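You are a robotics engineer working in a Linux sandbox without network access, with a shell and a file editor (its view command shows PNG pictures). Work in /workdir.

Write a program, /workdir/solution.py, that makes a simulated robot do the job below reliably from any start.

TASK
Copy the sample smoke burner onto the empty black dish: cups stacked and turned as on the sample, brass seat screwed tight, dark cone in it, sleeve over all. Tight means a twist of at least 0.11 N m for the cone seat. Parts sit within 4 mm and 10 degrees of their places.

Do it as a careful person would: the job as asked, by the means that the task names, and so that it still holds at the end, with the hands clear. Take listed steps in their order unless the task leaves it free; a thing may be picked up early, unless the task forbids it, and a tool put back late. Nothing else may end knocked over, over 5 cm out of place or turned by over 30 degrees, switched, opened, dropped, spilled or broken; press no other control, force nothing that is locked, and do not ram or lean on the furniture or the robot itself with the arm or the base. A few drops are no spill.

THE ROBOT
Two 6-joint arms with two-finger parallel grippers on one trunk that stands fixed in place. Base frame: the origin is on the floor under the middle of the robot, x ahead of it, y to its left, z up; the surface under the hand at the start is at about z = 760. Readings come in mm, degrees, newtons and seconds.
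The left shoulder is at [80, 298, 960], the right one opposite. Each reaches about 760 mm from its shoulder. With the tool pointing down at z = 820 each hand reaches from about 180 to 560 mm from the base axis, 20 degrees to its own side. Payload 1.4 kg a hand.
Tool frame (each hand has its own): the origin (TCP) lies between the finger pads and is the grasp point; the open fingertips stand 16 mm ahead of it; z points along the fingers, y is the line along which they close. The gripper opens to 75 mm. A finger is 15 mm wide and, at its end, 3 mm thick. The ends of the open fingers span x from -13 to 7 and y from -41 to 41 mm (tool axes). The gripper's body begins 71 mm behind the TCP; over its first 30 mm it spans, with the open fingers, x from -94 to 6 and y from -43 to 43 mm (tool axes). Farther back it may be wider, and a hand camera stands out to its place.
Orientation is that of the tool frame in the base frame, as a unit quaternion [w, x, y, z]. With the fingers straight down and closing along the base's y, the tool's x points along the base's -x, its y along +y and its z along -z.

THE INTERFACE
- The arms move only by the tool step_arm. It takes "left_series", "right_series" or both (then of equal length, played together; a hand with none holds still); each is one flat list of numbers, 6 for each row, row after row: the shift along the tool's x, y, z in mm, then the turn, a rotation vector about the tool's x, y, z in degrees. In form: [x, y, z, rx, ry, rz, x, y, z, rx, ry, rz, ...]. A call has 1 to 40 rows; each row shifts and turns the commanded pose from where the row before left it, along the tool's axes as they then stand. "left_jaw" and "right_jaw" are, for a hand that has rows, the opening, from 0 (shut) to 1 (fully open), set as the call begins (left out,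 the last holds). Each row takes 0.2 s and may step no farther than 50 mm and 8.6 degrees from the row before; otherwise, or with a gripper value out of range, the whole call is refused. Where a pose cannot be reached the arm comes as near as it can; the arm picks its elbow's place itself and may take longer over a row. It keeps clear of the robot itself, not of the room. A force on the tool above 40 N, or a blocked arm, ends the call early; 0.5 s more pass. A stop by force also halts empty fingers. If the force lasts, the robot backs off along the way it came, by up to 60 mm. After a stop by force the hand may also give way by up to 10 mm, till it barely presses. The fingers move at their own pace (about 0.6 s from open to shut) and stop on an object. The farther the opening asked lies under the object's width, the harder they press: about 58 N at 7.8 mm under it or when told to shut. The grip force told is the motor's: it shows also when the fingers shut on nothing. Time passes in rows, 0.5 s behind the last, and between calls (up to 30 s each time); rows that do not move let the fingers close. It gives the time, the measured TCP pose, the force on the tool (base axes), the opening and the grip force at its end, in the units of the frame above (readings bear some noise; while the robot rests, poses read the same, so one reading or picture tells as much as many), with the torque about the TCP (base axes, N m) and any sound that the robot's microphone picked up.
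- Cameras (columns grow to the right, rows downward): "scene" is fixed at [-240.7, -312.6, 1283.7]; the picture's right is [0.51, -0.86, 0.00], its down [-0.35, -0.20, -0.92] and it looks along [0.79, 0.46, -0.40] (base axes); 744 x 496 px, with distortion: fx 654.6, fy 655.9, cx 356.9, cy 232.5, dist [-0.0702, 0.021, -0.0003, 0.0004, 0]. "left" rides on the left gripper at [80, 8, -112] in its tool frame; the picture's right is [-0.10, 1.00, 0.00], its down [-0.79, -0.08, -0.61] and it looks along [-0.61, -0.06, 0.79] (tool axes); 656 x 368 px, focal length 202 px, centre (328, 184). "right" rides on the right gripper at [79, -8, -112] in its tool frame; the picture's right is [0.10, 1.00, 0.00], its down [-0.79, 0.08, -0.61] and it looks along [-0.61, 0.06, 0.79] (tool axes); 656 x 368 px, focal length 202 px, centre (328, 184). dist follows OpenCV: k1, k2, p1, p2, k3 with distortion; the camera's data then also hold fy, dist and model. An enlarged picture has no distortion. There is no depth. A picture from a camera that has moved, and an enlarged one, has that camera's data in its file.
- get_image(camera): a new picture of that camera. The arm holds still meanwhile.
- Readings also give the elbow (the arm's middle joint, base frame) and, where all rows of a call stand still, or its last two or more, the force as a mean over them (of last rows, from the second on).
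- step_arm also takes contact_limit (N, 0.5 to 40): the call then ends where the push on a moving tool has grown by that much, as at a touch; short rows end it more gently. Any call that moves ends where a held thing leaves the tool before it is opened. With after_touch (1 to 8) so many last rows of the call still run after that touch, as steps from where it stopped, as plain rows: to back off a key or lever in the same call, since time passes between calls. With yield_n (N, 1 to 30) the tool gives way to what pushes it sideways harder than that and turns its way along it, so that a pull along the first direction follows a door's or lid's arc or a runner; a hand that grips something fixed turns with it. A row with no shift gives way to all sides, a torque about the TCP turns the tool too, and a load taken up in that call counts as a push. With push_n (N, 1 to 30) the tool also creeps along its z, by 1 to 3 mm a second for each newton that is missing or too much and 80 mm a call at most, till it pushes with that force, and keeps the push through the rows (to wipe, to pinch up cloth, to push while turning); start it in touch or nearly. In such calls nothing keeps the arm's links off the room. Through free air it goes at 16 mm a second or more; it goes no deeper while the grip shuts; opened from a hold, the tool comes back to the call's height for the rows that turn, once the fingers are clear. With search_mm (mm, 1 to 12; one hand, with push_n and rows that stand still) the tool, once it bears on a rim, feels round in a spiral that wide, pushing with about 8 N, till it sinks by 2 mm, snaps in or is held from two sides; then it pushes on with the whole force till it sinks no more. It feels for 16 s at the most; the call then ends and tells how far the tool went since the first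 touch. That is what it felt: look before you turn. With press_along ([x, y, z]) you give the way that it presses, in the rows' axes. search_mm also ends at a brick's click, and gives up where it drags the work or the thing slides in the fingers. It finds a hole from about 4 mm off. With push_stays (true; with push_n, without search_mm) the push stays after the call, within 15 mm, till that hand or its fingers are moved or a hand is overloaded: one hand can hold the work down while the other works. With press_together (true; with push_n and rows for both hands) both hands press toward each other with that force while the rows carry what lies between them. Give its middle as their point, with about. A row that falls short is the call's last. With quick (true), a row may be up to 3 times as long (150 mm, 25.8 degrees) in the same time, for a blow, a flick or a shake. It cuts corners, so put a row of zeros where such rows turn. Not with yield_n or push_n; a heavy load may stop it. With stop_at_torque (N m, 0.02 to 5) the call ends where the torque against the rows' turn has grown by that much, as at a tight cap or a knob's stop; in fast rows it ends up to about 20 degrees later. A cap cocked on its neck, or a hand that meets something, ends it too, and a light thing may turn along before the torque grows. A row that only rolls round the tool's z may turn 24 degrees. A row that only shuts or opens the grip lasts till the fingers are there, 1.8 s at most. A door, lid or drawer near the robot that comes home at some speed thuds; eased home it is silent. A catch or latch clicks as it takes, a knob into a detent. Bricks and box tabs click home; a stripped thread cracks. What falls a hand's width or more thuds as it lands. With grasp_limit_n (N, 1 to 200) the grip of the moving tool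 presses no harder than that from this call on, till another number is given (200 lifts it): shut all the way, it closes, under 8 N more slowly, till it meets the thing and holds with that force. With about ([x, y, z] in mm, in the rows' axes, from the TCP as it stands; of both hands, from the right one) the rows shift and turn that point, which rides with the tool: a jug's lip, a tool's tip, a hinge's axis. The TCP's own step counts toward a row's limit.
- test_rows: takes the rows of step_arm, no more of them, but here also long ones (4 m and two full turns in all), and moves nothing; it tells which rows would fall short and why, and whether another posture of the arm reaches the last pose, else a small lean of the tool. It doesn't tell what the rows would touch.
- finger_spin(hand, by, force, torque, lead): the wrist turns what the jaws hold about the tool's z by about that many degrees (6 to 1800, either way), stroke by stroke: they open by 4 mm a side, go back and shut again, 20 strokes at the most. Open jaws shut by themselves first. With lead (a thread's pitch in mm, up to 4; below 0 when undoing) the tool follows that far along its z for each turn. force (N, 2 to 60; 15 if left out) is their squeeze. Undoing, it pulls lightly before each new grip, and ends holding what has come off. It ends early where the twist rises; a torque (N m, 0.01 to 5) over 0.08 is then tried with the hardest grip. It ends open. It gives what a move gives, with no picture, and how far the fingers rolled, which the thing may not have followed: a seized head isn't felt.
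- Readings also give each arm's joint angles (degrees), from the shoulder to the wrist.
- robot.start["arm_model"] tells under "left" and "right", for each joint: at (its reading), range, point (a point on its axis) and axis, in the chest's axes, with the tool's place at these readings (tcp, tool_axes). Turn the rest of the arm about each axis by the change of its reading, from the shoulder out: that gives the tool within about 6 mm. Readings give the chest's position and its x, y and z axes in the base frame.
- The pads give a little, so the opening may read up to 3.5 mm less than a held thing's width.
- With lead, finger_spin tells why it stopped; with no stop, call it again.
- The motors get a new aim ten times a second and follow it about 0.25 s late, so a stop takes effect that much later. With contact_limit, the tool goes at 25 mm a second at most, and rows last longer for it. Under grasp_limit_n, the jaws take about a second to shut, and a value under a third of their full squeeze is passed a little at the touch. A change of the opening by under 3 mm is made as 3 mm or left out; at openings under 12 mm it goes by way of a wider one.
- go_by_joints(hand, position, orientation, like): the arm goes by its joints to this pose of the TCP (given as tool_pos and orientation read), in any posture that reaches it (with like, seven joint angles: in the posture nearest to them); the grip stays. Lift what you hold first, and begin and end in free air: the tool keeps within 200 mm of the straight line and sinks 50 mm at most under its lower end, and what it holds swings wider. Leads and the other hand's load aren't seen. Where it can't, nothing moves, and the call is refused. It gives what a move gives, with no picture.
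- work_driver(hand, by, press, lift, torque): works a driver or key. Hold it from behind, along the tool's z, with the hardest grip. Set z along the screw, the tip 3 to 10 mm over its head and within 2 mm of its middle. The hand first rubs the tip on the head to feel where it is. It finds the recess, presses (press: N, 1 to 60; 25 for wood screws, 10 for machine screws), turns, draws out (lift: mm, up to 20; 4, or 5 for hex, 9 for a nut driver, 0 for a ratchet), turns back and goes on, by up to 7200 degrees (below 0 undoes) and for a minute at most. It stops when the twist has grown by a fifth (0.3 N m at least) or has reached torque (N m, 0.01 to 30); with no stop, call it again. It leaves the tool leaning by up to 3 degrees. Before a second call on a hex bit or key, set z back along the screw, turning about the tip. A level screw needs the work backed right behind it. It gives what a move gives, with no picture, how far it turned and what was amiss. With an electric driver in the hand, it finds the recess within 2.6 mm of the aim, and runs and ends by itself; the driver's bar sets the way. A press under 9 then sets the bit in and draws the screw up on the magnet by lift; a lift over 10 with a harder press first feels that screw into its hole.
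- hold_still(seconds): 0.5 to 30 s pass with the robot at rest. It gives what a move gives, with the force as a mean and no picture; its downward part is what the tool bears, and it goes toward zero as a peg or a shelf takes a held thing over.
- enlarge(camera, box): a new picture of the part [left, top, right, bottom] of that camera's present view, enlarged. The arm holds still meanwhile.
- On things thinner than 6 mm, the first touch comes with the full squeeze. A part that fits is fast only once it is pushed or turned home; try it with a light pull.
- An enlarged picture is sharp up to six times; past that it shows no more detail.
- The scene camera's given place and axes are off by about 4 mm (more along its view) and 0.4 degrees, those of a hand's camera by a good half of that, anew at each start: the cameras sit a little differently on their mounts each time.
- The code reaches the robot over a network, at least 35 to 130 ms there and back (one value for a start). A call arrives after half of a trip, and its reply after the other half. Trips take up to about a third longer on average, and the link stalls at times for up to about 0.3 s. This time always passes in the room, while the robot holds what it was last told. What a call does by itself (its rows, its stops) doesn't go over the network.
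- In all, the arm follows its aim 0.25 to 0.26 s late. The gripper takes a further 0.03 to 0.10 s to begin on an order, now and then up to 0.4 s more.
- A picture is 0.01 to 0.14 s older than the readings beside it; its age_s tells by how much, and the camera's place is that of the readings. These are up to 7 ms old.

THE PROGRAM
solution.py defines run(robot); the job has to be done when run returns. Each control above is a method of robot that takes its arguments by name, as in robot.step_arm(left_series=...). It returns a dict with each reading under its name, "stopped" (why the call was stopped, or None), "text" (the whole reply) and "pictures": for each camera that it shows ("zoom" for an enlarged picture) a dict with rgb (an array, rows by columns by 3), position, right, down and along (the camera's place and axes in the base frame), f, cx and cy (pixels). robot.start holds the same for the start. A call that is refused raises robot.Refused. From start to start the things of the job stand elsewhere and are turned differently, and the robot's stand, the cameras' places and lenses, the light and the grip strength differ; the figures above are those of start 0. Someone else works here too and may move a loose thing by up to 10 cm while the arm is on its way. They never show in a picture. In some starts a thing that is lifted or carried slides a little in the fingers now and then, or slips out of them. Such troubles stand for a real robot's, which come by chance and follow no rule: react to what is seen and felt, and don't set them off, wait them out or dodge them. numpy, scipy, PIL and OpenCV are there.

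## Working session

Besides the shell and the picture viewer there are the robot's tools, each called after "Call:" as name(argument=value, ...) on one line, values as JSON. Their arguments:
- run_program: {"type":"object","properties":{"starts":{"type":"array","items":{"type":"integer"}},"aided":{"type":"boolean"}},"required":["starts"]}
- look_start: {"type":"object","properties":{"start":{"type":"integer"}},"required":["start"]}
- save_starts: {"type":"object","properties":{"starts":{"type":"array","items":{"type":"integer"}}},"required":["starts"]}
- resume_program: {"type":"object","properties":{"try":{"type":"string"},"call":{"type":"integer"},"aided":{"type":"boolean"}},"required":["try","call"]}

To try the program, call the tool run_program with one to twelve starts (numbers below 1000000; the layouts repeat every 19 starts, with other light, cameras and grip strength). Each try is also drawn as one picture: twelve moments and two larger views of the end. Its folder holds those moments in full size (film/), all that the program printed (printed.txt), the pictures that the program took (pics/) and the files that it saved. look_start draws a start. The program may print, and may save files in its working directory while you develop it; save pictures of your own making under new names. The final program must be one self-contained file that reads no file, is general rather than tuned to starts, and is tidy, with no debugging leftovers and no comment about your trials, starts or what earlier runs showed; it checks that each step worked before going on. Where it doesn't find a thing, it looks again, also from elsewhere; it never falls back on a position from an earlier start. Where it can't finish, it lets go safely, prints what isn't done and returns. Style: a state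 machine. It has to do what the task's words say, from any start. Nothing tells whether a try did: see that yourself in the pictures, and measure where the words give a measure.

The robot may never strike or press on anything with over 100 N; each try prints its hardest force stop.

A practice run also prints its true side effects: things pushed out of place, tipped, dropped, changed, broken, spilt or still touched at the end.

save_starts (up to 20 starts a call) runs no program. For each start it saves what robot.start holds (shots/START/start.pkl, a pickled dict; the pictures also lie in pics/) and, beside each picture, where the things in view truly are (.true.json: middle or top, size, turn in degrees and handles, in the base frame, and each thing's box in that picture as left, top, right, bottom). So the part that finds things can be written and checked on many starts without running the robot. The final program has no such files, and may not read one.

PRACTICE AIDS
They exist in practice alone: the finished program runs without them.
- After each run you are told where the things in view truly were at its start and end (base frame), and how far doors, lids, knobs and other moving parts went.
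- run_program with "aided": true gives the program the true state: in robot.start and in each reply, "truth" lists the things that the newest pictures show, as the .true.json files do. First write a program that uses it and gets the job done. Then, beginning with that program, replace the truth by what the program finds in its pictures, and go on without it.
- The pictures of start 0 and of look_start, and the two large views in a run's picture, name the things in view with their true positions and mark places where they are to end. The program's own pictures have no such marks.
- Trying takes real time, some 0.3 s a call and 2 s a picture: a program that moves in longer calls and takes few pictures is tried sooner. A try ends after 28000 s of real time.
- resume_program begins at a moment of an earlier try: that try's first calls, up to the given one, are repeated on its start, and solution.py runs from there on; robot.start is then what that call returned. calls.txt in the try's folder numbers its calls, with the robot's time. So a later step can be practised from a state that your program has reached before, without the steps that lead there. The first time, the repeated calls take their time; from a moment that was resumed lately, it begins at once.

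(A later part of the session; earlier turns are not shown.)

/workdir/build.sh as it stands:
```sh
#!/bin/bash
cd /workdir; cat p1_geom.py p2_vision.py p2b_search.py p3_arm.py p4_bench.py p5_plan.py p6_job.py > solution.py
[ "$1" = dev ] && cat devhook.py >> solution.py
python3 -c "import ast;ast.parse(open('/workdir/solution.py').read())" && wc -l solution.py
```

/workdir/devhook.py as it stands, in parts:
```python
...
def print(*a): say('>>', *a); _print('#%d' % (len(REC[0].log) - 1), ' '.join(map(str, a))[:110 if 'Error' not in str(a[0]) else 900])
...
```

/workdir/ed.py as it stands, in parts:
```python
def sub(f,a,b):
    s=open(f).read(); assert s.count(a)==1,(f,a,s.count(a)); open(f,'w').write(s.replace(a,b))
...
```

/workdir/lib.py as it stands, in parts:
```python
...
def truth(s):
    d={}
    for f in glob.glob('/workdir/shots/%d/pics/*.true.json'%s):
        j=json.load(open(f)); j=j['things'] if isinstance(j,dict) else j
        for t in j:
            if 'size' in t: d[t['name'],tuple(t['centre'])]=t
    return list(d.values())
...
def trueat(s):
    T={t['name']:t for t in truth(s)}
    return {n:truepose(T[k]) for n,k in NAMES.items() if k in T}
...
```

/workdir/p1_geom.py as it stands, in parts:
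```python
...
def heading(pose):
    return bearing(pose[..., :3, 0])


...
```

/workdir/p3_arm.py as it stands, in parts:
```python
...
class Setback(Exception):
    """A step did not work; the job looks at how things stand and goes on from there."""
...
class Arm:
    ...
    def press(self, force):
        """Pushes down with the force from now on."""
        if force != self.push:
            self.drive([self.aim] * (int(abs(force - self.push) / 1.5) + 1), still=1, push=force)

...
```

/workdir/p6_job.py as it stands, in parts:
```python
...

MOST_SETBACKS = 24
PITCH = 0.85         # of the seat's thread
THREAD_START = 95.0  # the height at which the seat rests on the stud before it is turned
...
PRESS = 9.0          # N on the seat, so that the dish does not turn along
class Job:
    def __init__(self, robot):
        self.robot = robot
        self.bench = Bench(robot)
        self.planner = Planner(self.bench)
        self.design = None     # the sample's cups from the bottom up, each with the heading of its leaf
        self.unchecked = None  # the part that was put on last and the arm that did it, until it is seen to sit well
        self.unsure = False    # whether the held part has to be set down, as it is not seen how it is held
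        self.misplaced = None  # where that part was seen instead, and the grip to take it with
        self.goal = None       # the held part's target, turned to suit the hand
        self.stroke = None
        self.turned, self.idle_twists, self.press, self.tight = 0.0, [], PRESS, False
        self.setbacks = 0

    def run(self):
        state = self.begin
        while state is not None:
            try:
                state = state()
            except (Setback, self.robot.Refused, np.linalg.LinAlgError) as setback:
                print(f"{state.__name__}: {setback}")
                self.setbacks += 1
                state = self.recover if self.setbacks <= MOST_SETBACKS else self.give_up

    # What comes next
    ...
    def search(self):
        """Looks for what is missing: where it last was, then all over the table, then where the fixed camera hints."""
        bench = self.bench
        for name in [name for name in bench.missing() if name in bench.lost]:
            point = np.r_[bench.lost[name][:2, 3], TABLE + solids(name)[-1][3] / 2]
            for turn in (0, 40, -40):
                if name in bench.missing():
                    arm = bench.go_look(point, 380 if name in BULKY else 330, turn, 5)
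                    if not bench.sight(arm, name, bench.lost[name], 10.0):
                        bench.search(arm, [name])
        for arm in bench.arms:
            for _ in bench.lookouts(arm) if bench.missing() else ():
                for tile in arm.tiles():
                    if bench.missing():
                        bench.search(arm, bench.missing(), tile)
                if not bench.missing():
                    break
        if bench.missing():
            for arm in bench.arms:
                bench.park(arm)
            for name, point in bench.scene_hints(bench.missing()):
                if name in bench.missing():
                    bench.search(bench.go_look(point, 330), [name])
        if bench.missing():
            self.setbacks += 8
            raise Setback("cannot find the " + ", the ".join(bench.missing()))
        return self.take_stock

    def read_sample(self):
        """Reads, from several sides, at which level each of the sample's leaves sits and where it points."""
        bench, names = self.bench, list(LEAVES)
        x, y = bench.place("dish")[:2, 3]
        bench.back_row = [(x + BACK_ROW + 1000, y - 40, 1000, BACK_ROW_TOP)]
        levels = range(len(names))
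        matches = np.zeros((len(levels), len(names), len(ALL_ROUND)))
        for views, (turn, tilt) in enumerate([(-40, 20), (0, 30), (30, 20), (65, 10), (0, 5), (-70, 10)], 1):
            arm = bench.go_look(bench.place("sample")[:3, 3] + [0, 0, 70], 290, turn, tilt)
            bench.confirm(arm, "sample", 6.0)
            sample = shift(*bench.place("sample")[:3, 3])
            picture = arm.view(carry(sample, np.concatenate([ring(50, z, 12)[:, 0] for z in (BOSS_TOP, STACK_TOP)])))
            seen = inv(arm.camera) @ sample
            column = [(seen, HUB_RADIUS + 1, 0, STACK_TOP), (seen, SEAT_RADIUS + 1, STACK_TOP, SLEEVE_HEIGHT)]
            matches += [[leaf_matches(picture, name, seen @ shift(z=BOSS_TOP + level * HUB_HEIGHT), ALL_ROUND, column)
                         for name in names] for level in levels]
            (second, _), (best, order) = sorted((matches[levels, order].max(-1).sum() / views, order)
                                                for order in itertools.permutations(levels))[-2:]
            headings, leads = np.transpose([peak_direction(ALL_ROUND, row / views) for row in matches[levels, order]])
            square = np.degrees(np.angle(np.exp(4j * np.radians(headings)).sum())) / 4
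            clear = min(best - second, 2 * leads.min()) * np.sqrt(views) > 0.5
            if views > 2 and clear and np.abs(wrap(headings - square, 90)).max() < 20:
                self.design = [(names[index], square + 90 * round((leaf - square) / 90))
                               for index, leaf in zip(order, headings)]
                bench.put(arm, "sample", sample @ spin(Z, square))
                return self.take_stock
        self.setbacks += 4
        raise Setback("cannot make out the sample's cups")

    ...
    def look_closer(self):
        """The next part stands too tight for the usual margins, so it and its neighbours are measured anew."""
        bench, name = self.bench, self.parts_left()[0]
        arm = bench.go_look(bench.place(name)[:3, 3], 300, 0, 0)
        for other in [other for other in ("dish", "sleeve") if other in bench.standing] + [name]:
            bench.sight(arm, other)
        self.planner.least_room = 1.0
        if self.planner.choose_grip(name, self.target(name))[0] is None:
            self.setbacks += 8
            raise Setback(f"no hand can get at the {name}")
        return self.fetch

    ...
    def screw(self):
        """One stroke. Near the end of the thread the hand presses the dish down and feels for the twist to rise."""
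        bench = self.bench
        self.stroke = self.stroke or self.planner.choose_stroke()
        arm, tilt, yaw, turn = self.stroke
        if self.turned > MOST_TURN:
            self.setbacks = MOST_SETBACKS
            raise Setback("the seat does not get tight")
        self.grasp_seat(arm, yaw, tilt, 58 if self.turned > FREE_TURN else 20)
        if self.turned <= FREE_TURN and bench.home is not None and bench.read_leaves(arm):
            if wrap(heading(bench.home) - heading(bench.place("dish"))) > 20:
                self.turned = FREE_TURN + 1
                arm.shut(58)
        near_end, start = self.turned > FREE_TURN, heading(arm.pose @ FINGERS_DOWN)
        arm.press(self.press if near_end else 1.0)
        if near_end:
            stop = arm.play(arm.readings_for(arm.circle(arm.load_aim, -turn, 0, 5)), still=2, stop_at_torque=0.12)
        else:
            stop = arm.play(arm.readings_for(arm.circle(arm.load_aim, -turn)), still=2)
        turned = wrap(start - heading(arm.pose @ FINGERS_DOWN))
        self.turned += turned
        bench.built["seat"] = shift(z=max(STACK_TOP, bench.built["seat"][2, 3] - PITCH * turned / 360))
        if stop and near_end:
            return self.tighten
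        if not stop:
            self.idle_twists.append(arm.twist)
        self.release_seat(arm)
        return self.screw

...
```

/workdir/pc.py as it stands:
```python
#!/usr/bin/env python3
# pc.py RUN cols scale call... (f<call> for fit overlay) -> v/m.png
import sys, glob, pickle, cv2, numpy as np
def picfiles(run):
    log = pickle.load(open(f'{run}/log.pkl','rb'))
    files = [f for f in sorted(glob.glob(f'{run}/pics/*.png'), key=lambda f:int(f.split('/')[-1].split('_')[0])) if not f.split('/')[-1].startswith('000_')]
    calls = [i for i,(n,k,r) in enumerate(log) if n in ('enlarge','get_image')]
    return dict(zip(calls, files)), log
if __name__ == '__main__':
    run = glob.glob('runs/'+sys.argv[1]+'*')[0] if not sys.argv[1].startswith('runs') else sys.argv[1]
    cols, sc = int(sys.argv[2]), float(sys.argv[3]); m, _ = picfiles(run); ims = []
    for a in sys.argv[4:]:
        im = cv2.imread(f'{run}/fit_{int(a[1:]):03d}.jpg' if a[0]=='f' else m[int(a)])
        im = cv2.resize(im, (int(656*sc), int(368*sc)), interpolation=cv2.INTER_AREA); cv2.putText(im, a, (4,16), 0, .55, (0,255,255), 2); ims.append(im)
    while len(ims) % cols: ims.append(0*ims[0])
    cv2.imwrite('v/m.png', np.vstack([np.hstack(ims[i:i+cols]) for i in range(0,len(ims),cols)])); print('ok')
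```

```bash
cd /workdir && cat p2_vision.py p2b_search.py
```

```text
# ---------------------------------------------------------------------------------------------------
# Outlines: short pieces of a thing's edges (pairs of points), as seen from an eye in the thing's frame
# ---------------------------------------------------------------------------------------------------

CORNERS = np.array([[1, 1], [-1, 1], [-1, -1], [1, -1]])


def ring(radius, z, count, x=0.0):
    angle = np.linspace(0, 2 * np.pi, count, endpoint=False)[:, None] + [0, 0.01]
    return np.stack([x + radius * np.cos(angle), radius * np.sin(angle), z + 0 * angle], -1)


def line(a, b, count):
    share = ((np.arange(count) + 0.5) / count)[:, None] + [0, 0.01]
    return np.asarray(a, float) + share[..., None] * np.subtract(b, a)


def facing(pieces, eye, least=0.15):
    """The pieces of a ring on the side towards the eye, or with least below 0 on the other side."""
    out, view = pieces[:, 0, :2], eye[:2] - pieces[:, 0, :2]
    share = (out * view).sum(1) / (norm(out, axis=1) * norm(view, axis=1))
    return pieces[share > least] if least > 0 else pieces[share < least]


def flanks(eye, r0, z0, r1, z1, count):
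    """The two sides of a round body."""
    half = np.arccos(np.clip((r0 + (r1 - r0) * (eye[2] - z0) / (z1 - z0)) / norm(eye[:2]), -1, 1))
    angles = np.arctan2(eye[1], eye[0]) + np.array([-half, half])
    return np.concatenate([line([r0 * np.cos(a), r0 * np.sin(a), z0], [r1 * np.cos(a), r1 * np.sin(a), z1], count)
                           for a in angles])


def square_sides(half, z, count):
    return [line([*half * (0.9 * a + 0.1 * b), z], [*half * (0.1 * a + 0.9 * b), z], count)
            for a, b in zip(CORNERS, np.roll(CORNERS, -1, 0))]


def hidden_by(points, eye, radius, z0, z1):
    """Which points a cylinder around the z axis hides from the eye."""
    view = eye - points
    a, b = (view[:, :2] ** 2).sum(1) + 1e-9, (points[:, :2] * view[:, :2]).sum(1)
    root = np.sqrt(np.maximum(b * b - a * ((points[:, :2] ** 2).sum(1) - radius ** 2), 0))
    enter, leave = np.maximum((-b - root) / a, 1e-3), np.minimum((-b + root) / a, 1)
    heights = points[:, 2] + np.stack([enter, leave]) * view[:, 2]
    return (leave > enter) & (heights.max(0) > z0) & (heights.min(0) < z1)


def unless_behind(pieces, eye, radius, z0, z1):
    return pieces[~hidden_by(pieces[:, 0], eye, radius, z0, z1)]


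def dish_outline(eye):
    rings = [ring(DISH_RADIUS, DISH_HEIGHT, 60), ring(DISH_INNER, DISH_HEIGHT, 60), ring(BOSS_RADIUS, BOSS_TOP, 16)]
    parts = [unless_behind(np.concatenate(rings), eye, 6.5, 0, POST_TOP)]
    parts += [line([*POST_HALF * c, BOSS_TOP + 5], [*POST_HALF * c, POST_SHOULDER - 1], 20)
              for c in CORNERS if (c * eye[:2]).max() > POST_HALF]
    for side in square_sides(POST_HALF, POST_SHOULDER, 5):
        if side[2, 0, :2] @ eye[:2] > 0.3 * POST_HALF * norm(eye[:2]):
            parts.append(side)
    parts += [flanks(eye, STUD_RADIUS, 89, STUD_RADIUS, 97, 6), facing(ring(1.9, POST_TOP, 12), eye, -0.5)]
    return np.concatenate(parts)


def cup_outline(eye):
    return np.concatenate([ring(HUB_RADIUS, HUB_HEIGHT, 44), *square_sides(HOLE_HALF, HUB_HEIGHT, 7),
                           flanks(eye, HUB_RADIUS + 0.5, 14, HUB_RADIUS + 0.05, 23, 5)])


def seat_outline(eye):
    return np.concatenate([ring(SEAT_RADIUS, SEAT_HEIGHT, 53), facing(ring(SEAT_INNER, SEAT_HEIGHT, 41), eye, -0.01),
                           facing(ring(SEAT_INNER, SEAT_FLOOR, 31), eye, -0.5),
                           facing(ring(SEAT_RADIUS, SEAT_NECK, 37), eye),
                           flanks(eye, SEAT_RADIUS + 0.2, SEAT_NECK, SEAT_RADIUS + 0.2, SEAT_HEIGHT - 1, 5)])


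def cone_outline(eye):
    points = np.concatenate([ring(radius, z, 48)[:, 0] for radius, z in CONE_PROFILE])
    axis = points.mean(0) - eye
    across = np.cross(axis, [0, 0, 1]) / norm(axis[:2])
    flat = (points - eye) @ np.array([across, np.cross(axis / norm(axis), across)]).T
    flat = flat * (axis @ axis / ((points - eye) @ axis))[:, None]
    hull = cv2.convexHull(flat.astype(np.float32), returnPoints=False)[:, 0]
    hull = np.r_[hull, hull[0]]
    way = np.r_[0, np.cumsum(norm(np.diff(flat[hull], axis=0), axis=1))]
    stations = (np.arange(60)[:, None] + [0.5, 0.6]) * way[-1] / 60
    return np.stack([np.interp(stations, way, points[hull, k]) for k in (X, Y, Z)], -1)


def sleeve_rim(foot):
    return [ring(SLEEVE_RADIUS, foot + z, 60) for z in (SLEEVE_HEIGHT, SLEEVE_HEIGHT - SLEEVE_BAND)]


def sleeve_outline(eye):
    foot = [ring(SLEEVE_RADIUS, z, 40) for z in (0, SLEEVE_BAND)]
    return np.concatenate([*sleeve_rim(0), *foot, flanks(eye, SLEEVE_RADIUS, 20, SLEEVE_RADIUS, SLEEVE_HEIGHT - 10, 10)])


def sample_outline(eye):
    dish = [facing(ring(radius, DISH_HEIGHT, 60), eye) for radius in (DISH_RADIUS, DISH_INNER)]
    return np.concatenate([*sleeve_rim(DISH_FLOOR), *dish])


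def finger_outline(gap):
    one = np.concatenate([line([5.8, 2.45, 14], [5.7, 5.75, -4], 10), line([5.85, 7.55, -14], [5.75, 18.6, -40], 10),
                          line([-5.5, -0.7, 12], [-45.65, 1.9, -30], 16), line([5.4, 0.3, 14], [5.4, 2.2, 14], 3)])
    one = one + [0, gap / 2, 0]
    return np.concatenate([one, one * [1, -1, 1]])


def gripper_hulls(gap):
    """Convex bodies, in the tool's frame, that cover what the hand's own camera sees of the gripper."""
    finger = np.array([[7, -1, 15], [7, 3.5, 15], [-6, -1.5, 15], [-75, 1, -60], [7, 1, -60], [7, 28, -55]])
    finger = finger + [0, gap / 2, 0]
    wide = max(46, gap / 2 + 34)
    return [finger, finger * [1, -1, 1], np.array(list(itertools.product((-94, 7), (-wide, wide), (-140, -56))))]


def solids(name):
    """Cylinders (x, radius, bottom, top) that cover a thing."""
    if name in LEAVES:
        offset, radius = LEAVES[name]
        return [(0, HUB_RADIUS + 0.5, 0, HUB_HEIGHT), (offset, radius + 1.5, 0, LEAF_HEIGHT)]
    return {"seat": [(0, SEAT_RADIUS + 0.5, 0, SEAT_HEIGHT)],
            "cone": [(0, CONE_RADIUS, 0, 15), (0, 6.5, 15, CONE_HEIGHT)],
            "sleeve": [(0, SLEEVE_RADIUS, 0, SLEEVE_HEIGHT)],
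            "dish": [(0, DISH_RADIUS, 0, DISH_HEIGHT), (0, 6, 0, POST_TOP)],
            "sample": [(0, DISH_RADIUS + 3, -PLINTH_HEIGHT, DISH_HEIGHT),
                       (0, SLEEVE_RADIUS, 0, DISH_FLOOR + SLEEVE_HEIGHT)]}[name]


OUTLINES = {"dish": dish_outline, "seat": seat_outline, "cone": cone_outline, "sleeve": sleeve_outline,
            "sample": sample_outline,
            **{name: cup_outline for name in LEAVES}}


# ---------------------------------------------------------------------------------------------------
# Pictures, and fitting outlines to them
# ---------------------------------------------------------------------------------------------------

def camera_pose(shot):
    pose = shift(*shot["position"])
    pose[:3, :3] = Rotation.from_matrix(np.stack([shot["right"], shot["down"], shot["along"]], 1)).as_matrix()
    return pose


class Picture:
    """A picture without distortion. The points that its methods take are in the camera's frame."""

    def __init__(self, rgb, focal, centre, covered=None):
        self.rgb, self.focal, self.centre = rgb, float(focal), np.asarray(centre, float)
        self.covered = np.zeros(rgb.shape[:2], np.uint8) if covered is None else covered
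        self.tensor = None

    @classmethod
    def of(cls, shot):
        rgb, focal, centre = np.ascontiguousarray(shot["rgb"]), shot["f"], (shot["cx"] - 0.5, shot["cy"] - 0.5)
        if "dist" in shot:
            given, even = (np.array([[focal, 0, centre[0]], [0, fy, centre[1]], [0, 0, 1]])
                           for fy in (shot.get("fy", focal), focal))
            rgb = cv2.undistort(rgb, given, np.asarray(shot["dist"], float), None, even)
        return cls(rgb, focal, centre)

    def shrunk(self, factor):
        if factor > 0.8:
            return self
        rgb, covered = (cv2.resize(image, None, fx=factor, fy=factor, interpolation=cv2.INTER_AREA)
                        for image in (self.rgb, self.covered))
        return Picture(rgb, self.focal * factor, (self.centre + 0.5) * factor - 0.5, covered)

    def project(self, points):
        return self.centre + self.focal * points[..., :2] / np.maximum(points[..., 2:], 1.0)

    def ray(self, pixel):
        return np.r_[(pixel - self.centre) / self.focal, 1.0]

    def cover(self, corners):
        cv2.fillConvexPoly(self.covered, cv2.convexHull(self.project(corners).round().astype(np.int32)), 255)

    @staticmethod
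    def sample(image, pixels, outside=0):
        flat = pixels.reshape(-1, 2).astype(np.float32)
        rows = np.resize(flat, (len(flat) // 1000 + 1, 1000, 2))
        values = cv2.remap(image, rows, None, cv2.INTER_LINEAR, borderValue=outside)
        return values.reshape(-1, *image.shape[2:])[:len(flat)].reshape(pixels.shape[:-1] + image.shape[2:])

    def shows(self, pixels):
        return self.sample(self.covered, pixels, 255) < 64

    def contrast(self, pixels, normals):
        """How steeply the colour changes along the normals, and not across them."""
        if self.tensor is None:
            image = cv2.GaussianBlur(16 * np.sqrt(self.rgb.astype(np.float32) + 8), (0, 0), 0.9)
            gx, gy = (cv2.Sobel(image, cv2.CV_32F, *order, scale=1 / 8) for order in ((1, 0), (0, 1)))
            self.tensor = np.dstack([(gx * gx - gy * gy).sum(2), 2 * (gx * gy).sum(2)])
            self.tensor[self.covered > 0] = 0
        tensor = self.sample(self.tensor, pixels)
        a, b = normals[:, :1], normals[:, 1:]
        return np.sqrt(np.maximum(tensor[..., 0] * (a * a - b * b) + tensor[..., 1] * 2 * a * b, 0))

    def trace(self, pieces):
        """The pixels and normals of an outline's pieces."""
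        ends = self.project(pieces)
        along = ends[:, 1] - ends[:, 0]
        return ends[:, 0], along[:, ::-1] * [-1, 1] / (norm(along, axis=1)[:, None] + 1e-12)

    def edge_offsets(self, pixels, normals, reach):
        """How far along its normal the nearest clear edge lies from each pixel, and how clear it is."""
        steps = np.arange(-reach - 1, reach + 1.01, 0.5)
        strength = self.contrast(pixels[:, None] + steps[:, None] * normals[:, None], normals)
        inner = strength[:, 2:-2]
        peaks = (inner >= strength[:, 1:-3]) & (inner > strength[:, 3:-1]) & (inner > 1.2)
        merit = peaks * inner / (inner + 6) * np.exp(-(steps[2:-2] / reach) ** 2)
        best, rows = merit.argmax(1) + 2, np.arange(len(pixels))
        before, peak, after = (strength[rows, best + k] for k in (-2, 0, 2))
        fine = np.clip((after - before) / (2 * np.maximum(2 * peak - before - after, 1e-3)), -0.6, 0.6)
        return steps[best] + fine, peaks.any(1) * peak / (peak + 3)


@dataclass
class Fit:
    pose: np.ndarray      # of the thing, in the camera's frame
    support: float        # the share of its visible outline that lies on edges
    count: int            # how many pieces of the outline were visible
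    covariance: np.ndarray


def concealed(points, blockers):
    """Which points, in the camera's frame, lie behind one of the cylinders (pose, radius, bottom, top)."""
    hidden = np.zeros(len(points), bool)
    for place, radius, z0, z1 in blockers:
        back = inv(place)
        hidden |= hidden_by(carry(back, points), back[:3, 3], radius, z0, z1)
    return hidden


def visible_pieces(outline, pose, blockers):
    pieces = carry(pose, outline(inv(pose)[:3, 3]))
    return pieces[~concealed(pieces[:, 0], blockers)]


def refine(pictures, outline, pose, prior, spread, blockers, reaches):
    """Pulls the outline onto the edges of pictures from one place; spread is the prior's, per step axis."""
    stiffness = np.diag(1 / np.square(np.asarray(spread, float)))
    for reach in reaches:
        pieces = visible_pieces(outline, pose, blockers)
        slopes, misses, weights = [], [], []
        for picture in pictures:
            shown = pieces[picture.shows(picture.project(pieces[:, 0]))]
            pixels, normals = picture.trace(shown)
            miss, weight = picture.edge_offsets(pixels, normals, reach)
            points = shown[:, 0]
            pull = np.c_[normals, -(normals * points[:, :2]).sum(1) / points[:, 2]] * picture.focal / points[:, 2:]
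            pull, local = pull @ pose[:3, :3], carry(inv(pose), points)
            slopes.append(np.c_[pull, np.radians(np.cross(local, pull))])
            misses.append(miss)
            weights.append(weight)
        slope, miss, weight = (np.concatenate(part) for part in (slopes, misses, weights))
        step = np.zeros(6)
        for _ in range(4):
            trust = weight / (1 + ((miss - slope @ step) / (0.3 * reach)) ** 2) ** 2 / 0.8 ** 2
            normal = slope.T @ (trust[:, None] * slope) + stiffness
            step = np.linalg.solve(normal, slope.T @ (trust * miss) - stiffness @ to_step(inv(prior) @ pose))
        pose = pose @ from_step(step)
    agrees = (np.abs(miss - slope @ step) < 1.0) * np.minimum(weight / 0.5, 1)
    return Fit(pose, agrees.sum() / max(len(agrees), 20), len(agrees), inv(normal))


def best_shifts(picture, pieces, reach, count):
    """The shifts (pixels) under which the outline best matches the edges, each with its score."""
    pixels, normals = picture.trace(pieces[::max(1, len(pieces) // 90)])
    steps = np.arange(-np.ceil(reach), np.ceil(reach) + 0.5)
    grid = np.stack(np.meshgrid(steps, steps), -1)
    strength = picture.contrast(pixels[:, None] + grid.reshape(-1, 2), normals)
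    score = (strength / (strength + 6)).mean(0).reshape(grid.shape[:2]).astype(np.float32)
    peaks = np.argwhere(score >= cv2.dilate(score, np.ones((5, 5))))
    return sorted(((score[i, j], grid[i, j]) for i, j in peaks), key=lambda peak: -peak[0])[:count]


def fit_outline(pictures, outline, guesses, spread, blockers=(), tries=3):
    """Finds the thing near one of the guessed poses. The first picture shows the most of it."""
    first = pictures[0]
    extent = np.ptp(first.project(carry(guesses[0], outline(inv(guesses[0])[:3, 3])[:, 0])), axis=0).max()
    small = first.shrunk((150 if extent * guesses[0][2, 3] / first.focal > 80 else 60) / extent)
    starts = []
    for guess in guesses:
        pieces = visible_pieces(outline, guess, blockers)
        if len(pieces) < 10:
            continue
        reach = np.clip(2.5 * spread[0] * small.focal / guess[2, 3], 3, 60)
        middle = pieces[:, 0].mean(0)
        for score, moved in best_shifts(small, pieces, reach, tries):
            ray = small.ray(small.project(middle) + moved)
            swing = np.degrees(np.cross(middle / norm(middle), ray / norm(ray)))
            starts.append((score, from_step(np.r_[0, 0, 0, swing]) @ guess, guess))
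    fits = [Fit(guesses[0], 0.0, 0, np.eye(6) * 1e4)]
    for _, pose, guess in sorted(starts, key=lambda start: -start[0])[:tries + len(guesses) // 2]:
        pose = refine([small], outline, pose, guess, spread, blockers, (4, 3, 2, 2)).pose
        fits.append(refine(pictures, outline, pose, guess, spread, blockers, (4, 3, 2, 2, 2)))
    return max(fits, key=lambda fit: fit.support)



# ---------------------------------------------------------------------------------------------------
# Searching the table by edges and colours
# ---------------------------------------------------------------------------------------------------

# Hue, how far it may be off, and the ranges of saturation and of brightness.
COLOURS = {"green cup": (108, 25, (0.25, 1.0), (0.15, 1.0)), "teal cup": (178, 16, (0.28, 1.0), (0.25, 1.0)),
           "pink cup": (337, 16, (0.12, 0.52), (0.35, 1.0)), "gold": (43, 13, (0.33, 0.95), (0.22, 1.0)),
           "brass": (39, 21, (0.28, 1.0), (0.25, 1.0)), "brown": (18, 13, (0.3, 0.75), (0.1, 0.55)),
           "black": (0, 180, (0.0, 0.3), (0.0, 0.35))}


def likeness(rgb, colour):
    """From 0 to 1: how well each of the RGB values fits a colour."""
    hue, saturation, value = cv2.cvtColor(rgb.reshape(-1, 1, 3).astype(np.float32) / 255, cv2.COLOR_RGB2HSV)[:, 0].T
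    middle, width, saturations, values = COLOURS[colour]
    off = [np.maximum(np.abs(wrap(hue - middle)) - width, 0) / 7,
           (saturation - saturation.clip(*saturations)) / 0.07, (value - value.clip(*values)) / 0.07]
    return np.exp(-np.square(off).sum(0)).reshape(rgb.shape[:-1])


def patches(name, eye):
    """Points on a thing that the eye sees, in groups of one colour."""
    def near_side(radius, *heights):
        return np.concatenate([facing(ring(radius, z, 14), eye * [9, 9, 1], 0.2)[:, 0] for z in heights])

    if name in LEAVES:
        return [(name, np.concatenate([near_side(HUB_RADIUS, 15, 20), ring(8, HUB_HEIGHT, 5)[:, 0]]))]
    if name == "seat":
        return [("brass", np.concatenate([near_side(SEAT_RADIUS, 10, 16), ring(9, SEAT_HEIGHT, 6)[:, 0]]))]
    if name == "cone":
        return [("brown", np.concatenate([ring(4, 5, 5), ring(3, 13, 4), ring(1.5, 22, 3)])[:, 0])]
    if name == "dish":
        return [("gold", line([0, 0, 40], [0, 0, 95], 10)[:, 0]), ("black", ring(45, DISH_FLOOR, 14)[:, 0])]
    rim = ring(SLEEVE_RADIUS - 1, SLEEVE_HEIGHT - SLEEVE_BAND / 2, 36)[:, 0]
    if name == "sleeve":
        return [("gold", rim), ("gold", near_side(SLEEVE_RADIUS, SLEEVE_BAND / 2))]
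    return [("gold", rim + [0, 0, DISH_FLOOR]), ("black", near_side(DISH_RADIUS, 6, 11))]


def colour_match(picture, name, pose, moves=np.zeros((1, 3))):
    """How well a thing's colours fit, at its pose in the camera's frame shifted by each of the moves."""
    shares = []
    for colour, points in patches(name, inv(pose)[:3, 3]):
        pixels = picture.project(carry(pose, points)[:, None] + moves)
        shown = picture.shows(pixels)
        shares.append((likeness(picture.sample(picture.rgb, pixels), colour) * shown).sum(0)
                      / np.maximum(shown.sum(0), 0.6 * len(points) + 1e-3))
    return shares[0] * (0.5 + 0.5 * shares[-1])


def foot_height(name):
    return TABLE + PLINTH_HEIGHT * (name == "sample")


def scan(picture, camera, name, area):
    """The spots (score, x, y) in the area (two corners) at which the picture seems to show the thing."""
    step, side = 2.0, 30
    xs, ys = (np.arange(low, high, step * side) for low, high in zip(*area))
    offsets = np.stack(np.meshgrid(*2 * [np.arange(side) * step], indexing="ij"), -1).reshape(-1, 2)
    back, middle = inv(camera), offsets.mean(0)
    moves = (offsets - middle) @ back[:3, :2].T
    scores, smaller = np.zeros((len(xs), side, len(ys), side), np.float32), {}
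    for (i, x), (j, y) in itertools.product(enumerate(xs), enumerate(ys)):
        pose = back @ shift(x + middle[0], y + middle[1], foot_height(name))
        if pose[2, 3] < 80:
            continue
        level = max(0, round(2 * np.log2(picture.focal / pose[2, 3] * step / 1.6)))
        if level not in smaller:
            smaller[level] = picture.shrunk(0.5 ** (level / 2))
        small = smaller[level]
        colours = colour_match(small, name, pose, moves)
        likely = colours > 0.25
        if likely.any():
            pieces = visible_pieces(OUTLINES[name], pose, [])
            pieces = pieces[::max(1, len(pieces) // 45)]
            strength = small.contrast(small.project(pieces[:, :1] + moves[likely]), small.trace(pieces)[1])
            colours[likely] *= (strength / (strength + 6)).mean(0)
            scores[i, :, j] = (colours * likely).reshape(side, side)
    scores = scores.reshape(len(xs) * side, -1)
    peaks = np.argwhere((scores >= cv2.dilate(scores, np.ones((15, 15)))) & (scores > 0.05))
    return sorted(((scores[i, j], xs[0] + i * step, ys[0] + j * step) for i, j in peaks), reverse=True)


def leaf_matches(picture, name, pose, turns, blockers=()):
    """How well colours and edges fit a cup's leaf, with the cup at its pose turned by each of the turns."""
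    offset, radius = LEAVES[name]
    picture = picture.shrunk(pose[2, 3] / picture.focal)
    rim = carry(pose @ spin(Z, turns), ring(radius - 0.7, LEAF_HEIGHT, 30, offset).reshape(-1, 3)).reshape(-1, 2, 3)
    pixels, normals = picture.trace(rim)
    shown = picture.shows(pixels) & ~concealed(rim[:, 0], [(pose, HUB_RADIUS + 1, 0, HUB_HEIGHT), *blockers])
    shown = shown.reshape(len(turns), -1)
    inward = pixels.reshape(*shown.shape, 2)
    inward = 0.88 * inward + 0.12 * inward.mean(1, keepdims=True)
    strength = picture.contrast(pixels[:, None], normals).reshape(shown.shape)
    colours, edges = ((fits * shown).sum(1) / np.maximum(shown.sum(1), 15)
                      for fits in (likeness(picture.sample(picture.rgb, inward), name), strength / (strength + 6)))
    return 4 * colours * edges ** 2


def peak_direction(turns, matches):
    """The middle of the highest peak of matches around the circle, and how far it stands above the rest."""
    apart = np.abs(wrap(turns - turns[matches.argmax()]))
    weights = np.maximum(matches - matches.max() / 2, 0) * (apart < 70)
    middle = np.degrees(np.angle((weights * np.exp(1j * np.radians(turns))).sum()))
    return middle, matches.max() - matches[apart >= 70].max()
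```

```bash
cd /workdir && python3 pc.py 015_start2 2 0.8 251 276 f251 f276
```

```text
ok
```

View /workdir/v/m.png

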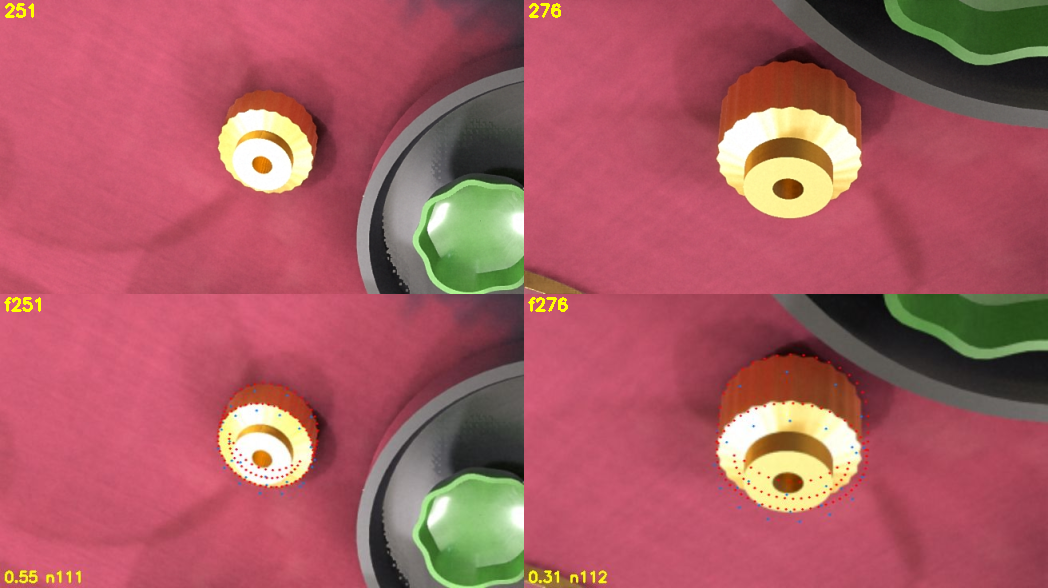

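```bash
cd /workdir && grep -E "== (screw|tighten|start_seat|check_seat|set_cone|lower_sleeve)|leaf|seat OK|>>" runs/015_start0/trace.txt | awk '{n=substr($1,2)+0; if(n>330)print}' | sed -e 's/  */ /g' | awk '/== screw/{printf "\n%s %s %s |", $1,$7,$9; next} /leaf/{printf " L%s", $3; next} /seat OK/{s=$0; sub(/.* at /,"",s); sub(/ h .*/,"",s); printf " %s", s; next} {printf "\n%s", substr($0,1,100)}' | cut -c1-130
```

```text
#333 965 [5.9] | [478.4 104.1 851.8] L-5
#345 1084 [9.9] | [478.3 104.9 851.8] L-0
#357 1204 [2.2] | [478.1 105.3 851.4] L0
#369 1323 [2.1] | [476.9 107.0 851.0] L-3
#381 1443 [4.2] | [476.2 108.6 850.8] L-2
#393 1563 [1.7] | [474.2 109.4 850.3]
#405 1682 [3.5] | [474.3 110.9 850.2]
#417 1801 [8.5] | [474.7 111.8 849.9]
#429 1921 [4.9] | [474.3 111.1 849.6]
#440 2040 [0.3] | [474.2 111.5 849.0]
#452 2160 [4.3] | [474.4 112.7 848.9]
#461 == tighten t 662 turned 2183 idle [4.3]
#474 >> twist on the seat (N m): 0.08 0.05 0.08 0.18 0.15 0.15 0.22 0.21
#475 == check_seat t 682 [474.7 112.0 849.2] L-4
#492 == set_cone t 701 [473.7 110.7 849.3] [472.5 112.6 850.9] [473.2 111.2 849.9] [472.6 112.2 851.1] [473.3 111.1 849.8] [472.5 
#550 == lower_sleeve t 754
#590 >> the burner is built
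```

```bash
cd /workdir && ls runs/015_start1 | grep -v fit_ ; ls runs/015_start1/film; grep -E "==|>>|!!" runs/015_start1/trace.txt | grep -v "== screw" | sed -e 's/  */ /g' | cut -c1-90 | head -60; cat lib.py | head -40
```

```text
calls.txt
film
film.png
fits.pkl
log.pkl
pics
printed.txt
solution.py
trace.txt
00_0s.png
01_48s.png
02_97s.png
03_156s.png
04_252s.png
05_391s.png
06_535s.png
07_696s.png
08_858s.png
09_1061s.png
10_1318s.png
11_1604s.png
#0 == begin t 0
#2 == survey t 2
#66 == read_sample t 47
#76 == read_dish t 61
#81 >> read_dish: the dish is not where it was
#81 == recover t 65
#83 == search t 68
#87 == read_dish t 71
#93 == fetch t 78
#111 == set_aside t 104
#123 == fetch t 123
#137 == stack_cup t 149
#160 == check_part t 183
#162 == fetch t 183
#175 == stack_cup t 202
#196 == check_part t 233
#198 == fetch t 233
#209 == stack_cup t 246
#225 == check_part t 265
#227 == fetch t 265
#240 == start_seat t 280
#272 >> start_seat: cannot see how the seat is held
#272 == recover t 302
#275 == set_aside t 305
#282 == fetch t 320
#297 == start_seat t 333
#721 !! [] stopped in row 12 (left hand): the torque grew by the amount asked; the command
#721 == tighten t 948 turned 2180 idle [5.9]
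#738 >> twist on the seat (N m): 0.04 0.10 0.12 0.07 0.09 0.13 0.08 0.15 0.18 0.16 0.15 0.
#747 !! [] stopped in row 2 (left hand): the torque grew by the amount asked; the commande
#747 == tighten t 984 turned 2270 idle [5.9]
#756 >> twist on the seat (N m): 0.14 0.16 0.20 0.19
#757 == check_seat t 1000
#760 == fetch t 1000
#771 == set_cone t 1013
#802 !! [] stopped in row 3 (left hand): the held thing left the tool; the commanded pose 
#802 >> set_cone: the left arm stopped early (stopped in row 3 (left hand): the held thing
#802 == recover t 1044
#805 == check_part t 1047
#816 == retake t 1056
#827 >> retake: the fingers missed the cone
#827 == recover t 1072
#829 == check_part t 1074
#837 == retake t 1076
#848 >> retake: the fingers missed the cone
#848 == recover t 1092
#850 == check_part t 1094
#858 == retake t 1097
#868 >> retake: the fingers missed the cone
#868 == recover t 1112
#870 == check_part t 1114
#873 == fetch t 1114
#888 == set_aside t 1143
#895 == fetch t 1155
#907 == lower_sleeve t 1180
#923 >> lower_sleeve: something is in the left hand's way
#923 == recover t 1202
#926 == lower_sleeve t 1211
#941 >> lower_sleeve: something is in the left hand's way
#941 == recover t 1233
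import pickle, numpy as np
np.set_printoptions(precision=2, suppress=True, linewidth=170)
for f in ('p1_geom.py','p2_vision.py','p2b_search.py','p3_arm.py'): exec(open('/workdir/'+f).read())
def rd(r,h):
    w,x,y,z=r[h+'_orientation']; T=shift(*r[h+'_tool_pos']); T[:3,:3]=Rotation.from_quat([x,y,z,w]).as_matrix(); return T
def jac(base,q):
    T=forward(base,q); D=forward(base,q+np.eye(6)*.01)
    return np.c_[(D[:,:3,3]-T[:3,3])/np.radians(.01)/1000, Rotation.from_matrix(D[:,:3,:3]@T[:3,:3].T).as_rotvec()/np.radians(.01)].T
import json,glob
def truth(s):
    d={}
    for f in glob.glob('/workdir/shots/%d/pics/*.true.json'%s):
        j=json.load(open(f)); j=j['things'] if isinstance(j,dict) else j
        for t in j:
            if 'size' in t: d[t['name'],tuple(t['centre'])]=t
    return list(d.values())
NAMES = {'dish': 'burner dish', 'green cup': 'large leaf cup', 'teal cup': 'medium leaf cup', 'pink cup': 'small leaf cup', 'seat': 'cone seat', 'cone': 'backflow cone', 'sleeve': 'wind sleeve', 'sample': 'sample burner'}
def truepose(t):
    T = shift(*t['centre'][:2], t['foot_top_z'][0]) @ spin(Z, t['yaw'])
    if 'cup' in t['name']: T = T @ shift(-(t['size'][0] / 2 - 11.4))
    if 'sample' in t['name']: T = T @ shift(z=26)
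    return T
def trueat(s):
    T={t['name']:t for t in truth(s)}
    return {n:truepose(T[k]) for n,k in NAMES.items() if k in T}
def loadshot(png):
    d=json.load(open(png[:-4]+'.json')); d['rgb']=cv2.imread(png)[:,:,::-1].copy(); return d
```

View /workdir/runs/015_start1/film.png

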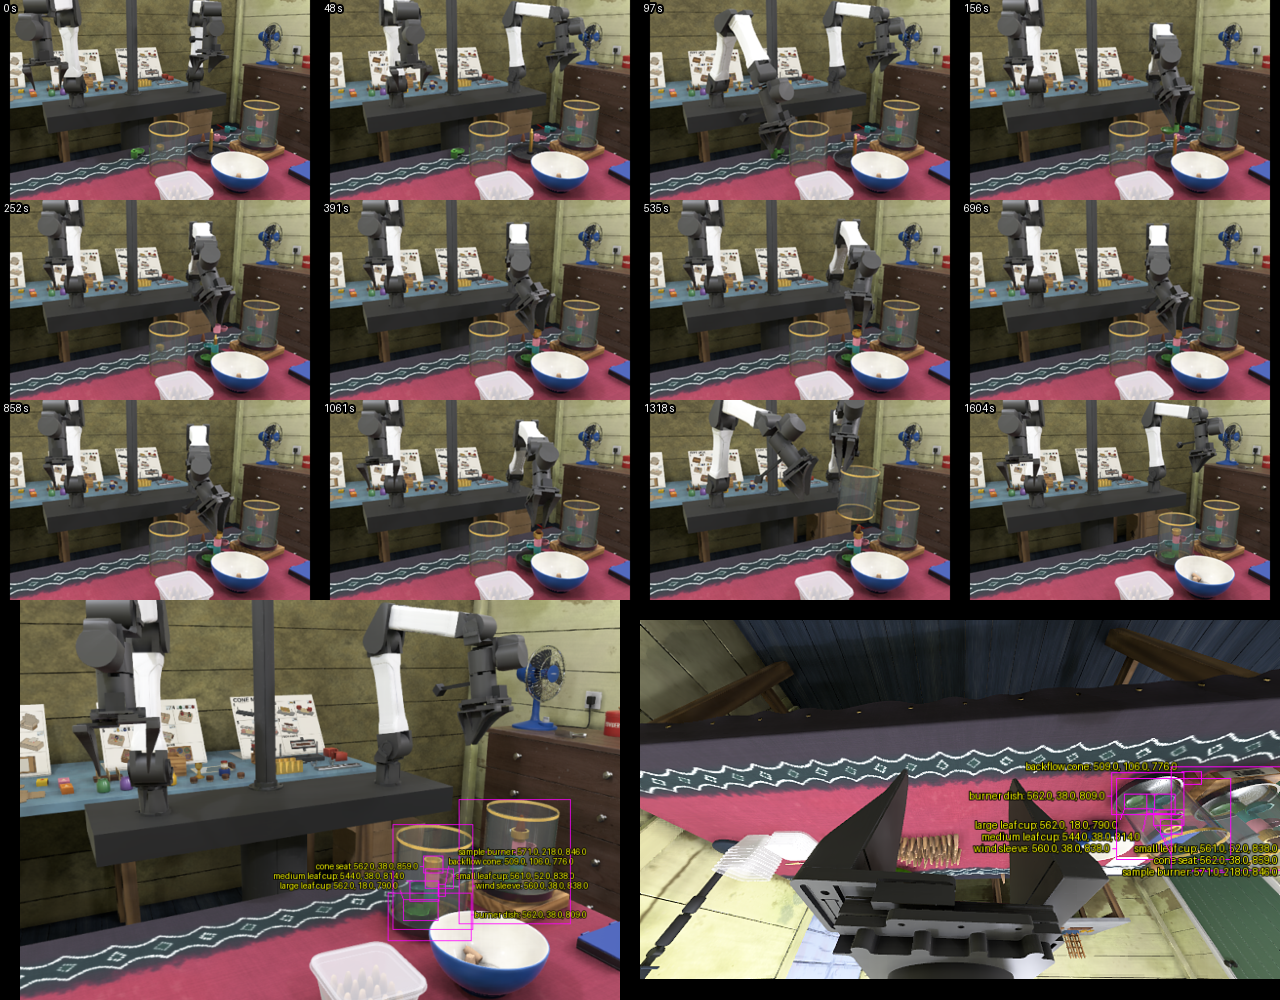

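```bash
cd /workdir && grep -E "== (screw|tighten|start_seat|check_seat|stack_cup|fetch)|leaf|seat OK|dish OK|>>|lower" runs/015_start0/trace.txt | awk '{n=substr($1,2)+0; if(n<=333 && n>70)print}' | sed -e 's/  */ /g' | awk '/== screw/{printf "\n%s %s %s |", $1,$7,$9; next} /leaf/{printf " L%s", $3; next} /seat OK/{s=$0; sub(/.* at /,"",s); sub(/ h .*/,"",s); printf " %s", s; next} /dish OK/{s=$0; sub(/.* at /,"",s); sub(/ lean.*/,"",s); printf " D%s", s; next} {printf "\n%s", substr($0,1,60)}' | cut -c1-170
```

```text
 L-97 L168 L79 L-98 L168 L77 L-100 L168 L77 D[477.9 96.2 760.2] h -1 D[479.7 95.6 761.1] h -2
#83 == fetch t 73 L-1 L-1
#97 == stack_cup t 87 D[482.5 95.4 761.0] h -1 D[481.6 95.5 760.4] h -1 D[480.8 94.6 760.1] h -1 D[480.7 94.0 760.2] h -1
#132 lower 0.1 [480.8 95.0 777.8] down 2.4 D[481.1 94.5 760.3] h -1 L1
#136 == fetch t 125 L1 L-0
#148 >> fetch: the left arm stopped early (stopped in row 5  L-2
#153 == fetch t 148 L-3 L-1
#163 == stack_cup t 161 D[480.6 94.3 760.1] h -2 D[480.6 94.0 760.5] h -2
#183 lower -0.8 [481.4 94.3 801.3] down 2.9 D[480.6 93.7 760.7] h -2 L-0
#187 == fetch t 188 L1 L1
#198 == stack_cup t 200 D[482.1 94.4 759.7] h -1 D[482.1 94.2 760.2] h -1
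#216 lower -1.1 [482.2 93.7 824.7] down 2.6 D[482.3 95.1 760.7] h -1 L1
#220 == fetch t 224 [364.8 -36.4 761.3] [364.4 -36.4 761.3] [362.4 -34.0 778.2]
#234 == start_seat t 239 [480.0 95.8 876.2] D[482.1 96.2 759.7] h -1 [483.0 95.9 864.7] D[481.9 95.0 760.1] h -1
#250 lower -0.3 [482.3 95.4 854.9] down 2.2 [482.5 95.4 854.7]
#253 130 [] | [482.7 95.6 854.5] L1
#265 249 [2.7] | [482.0 96.9 854.1] L-1
#277 369 [2.0] | [480.4 100.2 853.7] L-4
#289 488 [1.1] | [479.9 100.7 853.4] L0
#301 607 [4.2] | [479.4 100.3 852.9] L-1
#311 726 [7.9] | [479.8 100.6 853.2] L-0
#322 846 [3.3] | [479.8 101.9 852.0] L-0
#333 965 [5.9] |
```

```bash
cd /workdir && python3 -c "
import cv2,glob,numpy as np
fs=sorted(glob.glob('runs/015_start1/film/*.png')); ims=[cv2.imread(f) for f in fs]; print(ims[0].shape)
h,w=ims[0].shape[:2]
c=[cv2.resize(im[int(h*.6):, int(w*.55):int(w*.95)],(320,213)) for im in ims]
cv2.imwrite('v/m.png',np.vstack([np.hstack(c[i:i+4]) for i in (0,4,8)]))
"; python3 -c "
from lib import *
for s in range(19):
    T=trueat(s); print(s,' '.join('%s(%d,%d,%d)'%(n[:2],*T[n][:2,3],heading(T[n])) for n in ('dish','sample') if n in T), end=' | ')
print()
for t in truth(1): print(t['name'],t['centre'],t['size'])
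" | cut -c1-1500
```

```text
(400, 640, 3)
0 di(485,90,-92) sa(482,266,-103) | 1 di(528,47,-89) sa(571,218,-86) | 2 di(438,-63,-84) sa(496,131,-94) | 3 di(493,-22,-84) | 4 di(500,-2,-90) sa(508,170,-89) | 5 di(540,-118,-95) sa(555,65,-79) | 6 di(428,-79,-88) sa(418,108,-93) | 7 di(436,-39,-92) sa(494,167,-92) | 8 di(442,-2,-88) sa(472,164,-86) | 9 di(381,112,-92) | 10 di(400,-2,-90) sa(433,174,-92) | 11 di(394,34,-92) sa(456,209,-79) | 12 di(449,1,-89) sa(485,157,-89) | 13 di(450,48,-90) sa(475,201,-88) | 14 di(378,-53,-94) sa(420,122,-97) | 15 di(485,-25,-99) | 16 di(400,-52,-90) sa(414,106,-86) | 17 di(430,43,-86) sa(458,217,-92) | 18 di(435,86,-100) sa(454,274,-96) | 
burner dish [528.0, 47.0, 809.0] [134.0, 134.0, 99.0]
large leaf cup [408.0, -172.0, 772.0] [62.0, 44.0, 24.0]
medium leaf cup [386.0, 264.0, 772.0] [56.0, 38.0, 24.0]
small leaf cup [440.0, 164.0, 772.0] [50.0, 32.0, 24.0]
backflow cone [417.0, 99.0, 776.0] [17.0, 17.0, 32.0]
wind sleeve [544.0, -126.0, 830.0] [116.0, 116.0, 140.0]
cone seat [413.0, -86.0, 769.0] [29.0, 29.0, 19.0]
sample burner [571.0, 218.0, 846.0] [134.0, 135.0, 172.0]
```

View /workdir/v/m.png

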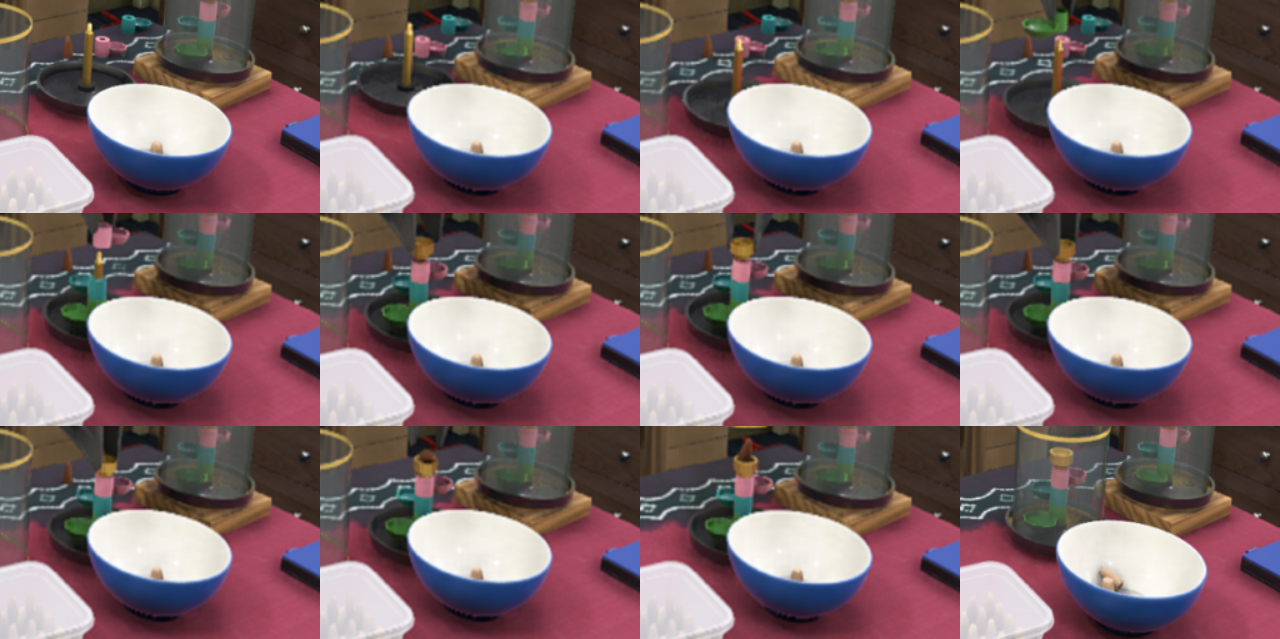

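```bash
cd /workdir && cat ed.py && python3 - <<'E'
from ed import *
f='p6_job.py'
sub(f,'MOST_SETBACKS = 24\n','MOST_SETBACKS, MOST_REPEATS = 30, 4\n')
sub(f,'''        self.setbacks = 0

''','''        self.setbacks = Counter()

''')
sub(f,'''                self.setbacks += 1
                state = self.recover if self.setbacks <= MOST_SETBACKS else self.give_up
''','''                self.setbacks[str(setback)] += 1
                hopeful = sum(self.setbacks.values()) <= MOST_SETBACKS and self.setbacks[str(setback)] <= MOST_REPEATS
                state = self.recover if hopeful else self.give_up
''')
sub(f,'''            self.setbacks += 8
            raise Setback("cannot find''','''            raise Setback("cannot find''')
sub(f,'''        self.setbacks += 4
''','')
sub(f,'''            self.setbacks += 8
            raise Setback(f"no hand''','''            raise Setback(f"no hand''')
sub(f,'''            self.setbacks = MOST_SETBACKS
''','')
sub(f,'arm.press(self.press if near_end else 1.0)','arm.press(self.press if near_end else 0.7 * PRESS)')
E
./build.sh dev
```

```text
def sub(f,a,b):
    s=open(f).read(); assert s.count(a)==1,(f,a,s.count(a)); open(f,'w').write(s.replace(a,b))
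def block(f,a,b,new):
    s=open(f).read(); assert s.count(a)==1,(f,a,s.count(a)); i=s.index(a); j=s.index(b,i+len(a)) if b else len(s); open(f,'w').write(s[:i]+new+s[j:])
2042 solution.py
```

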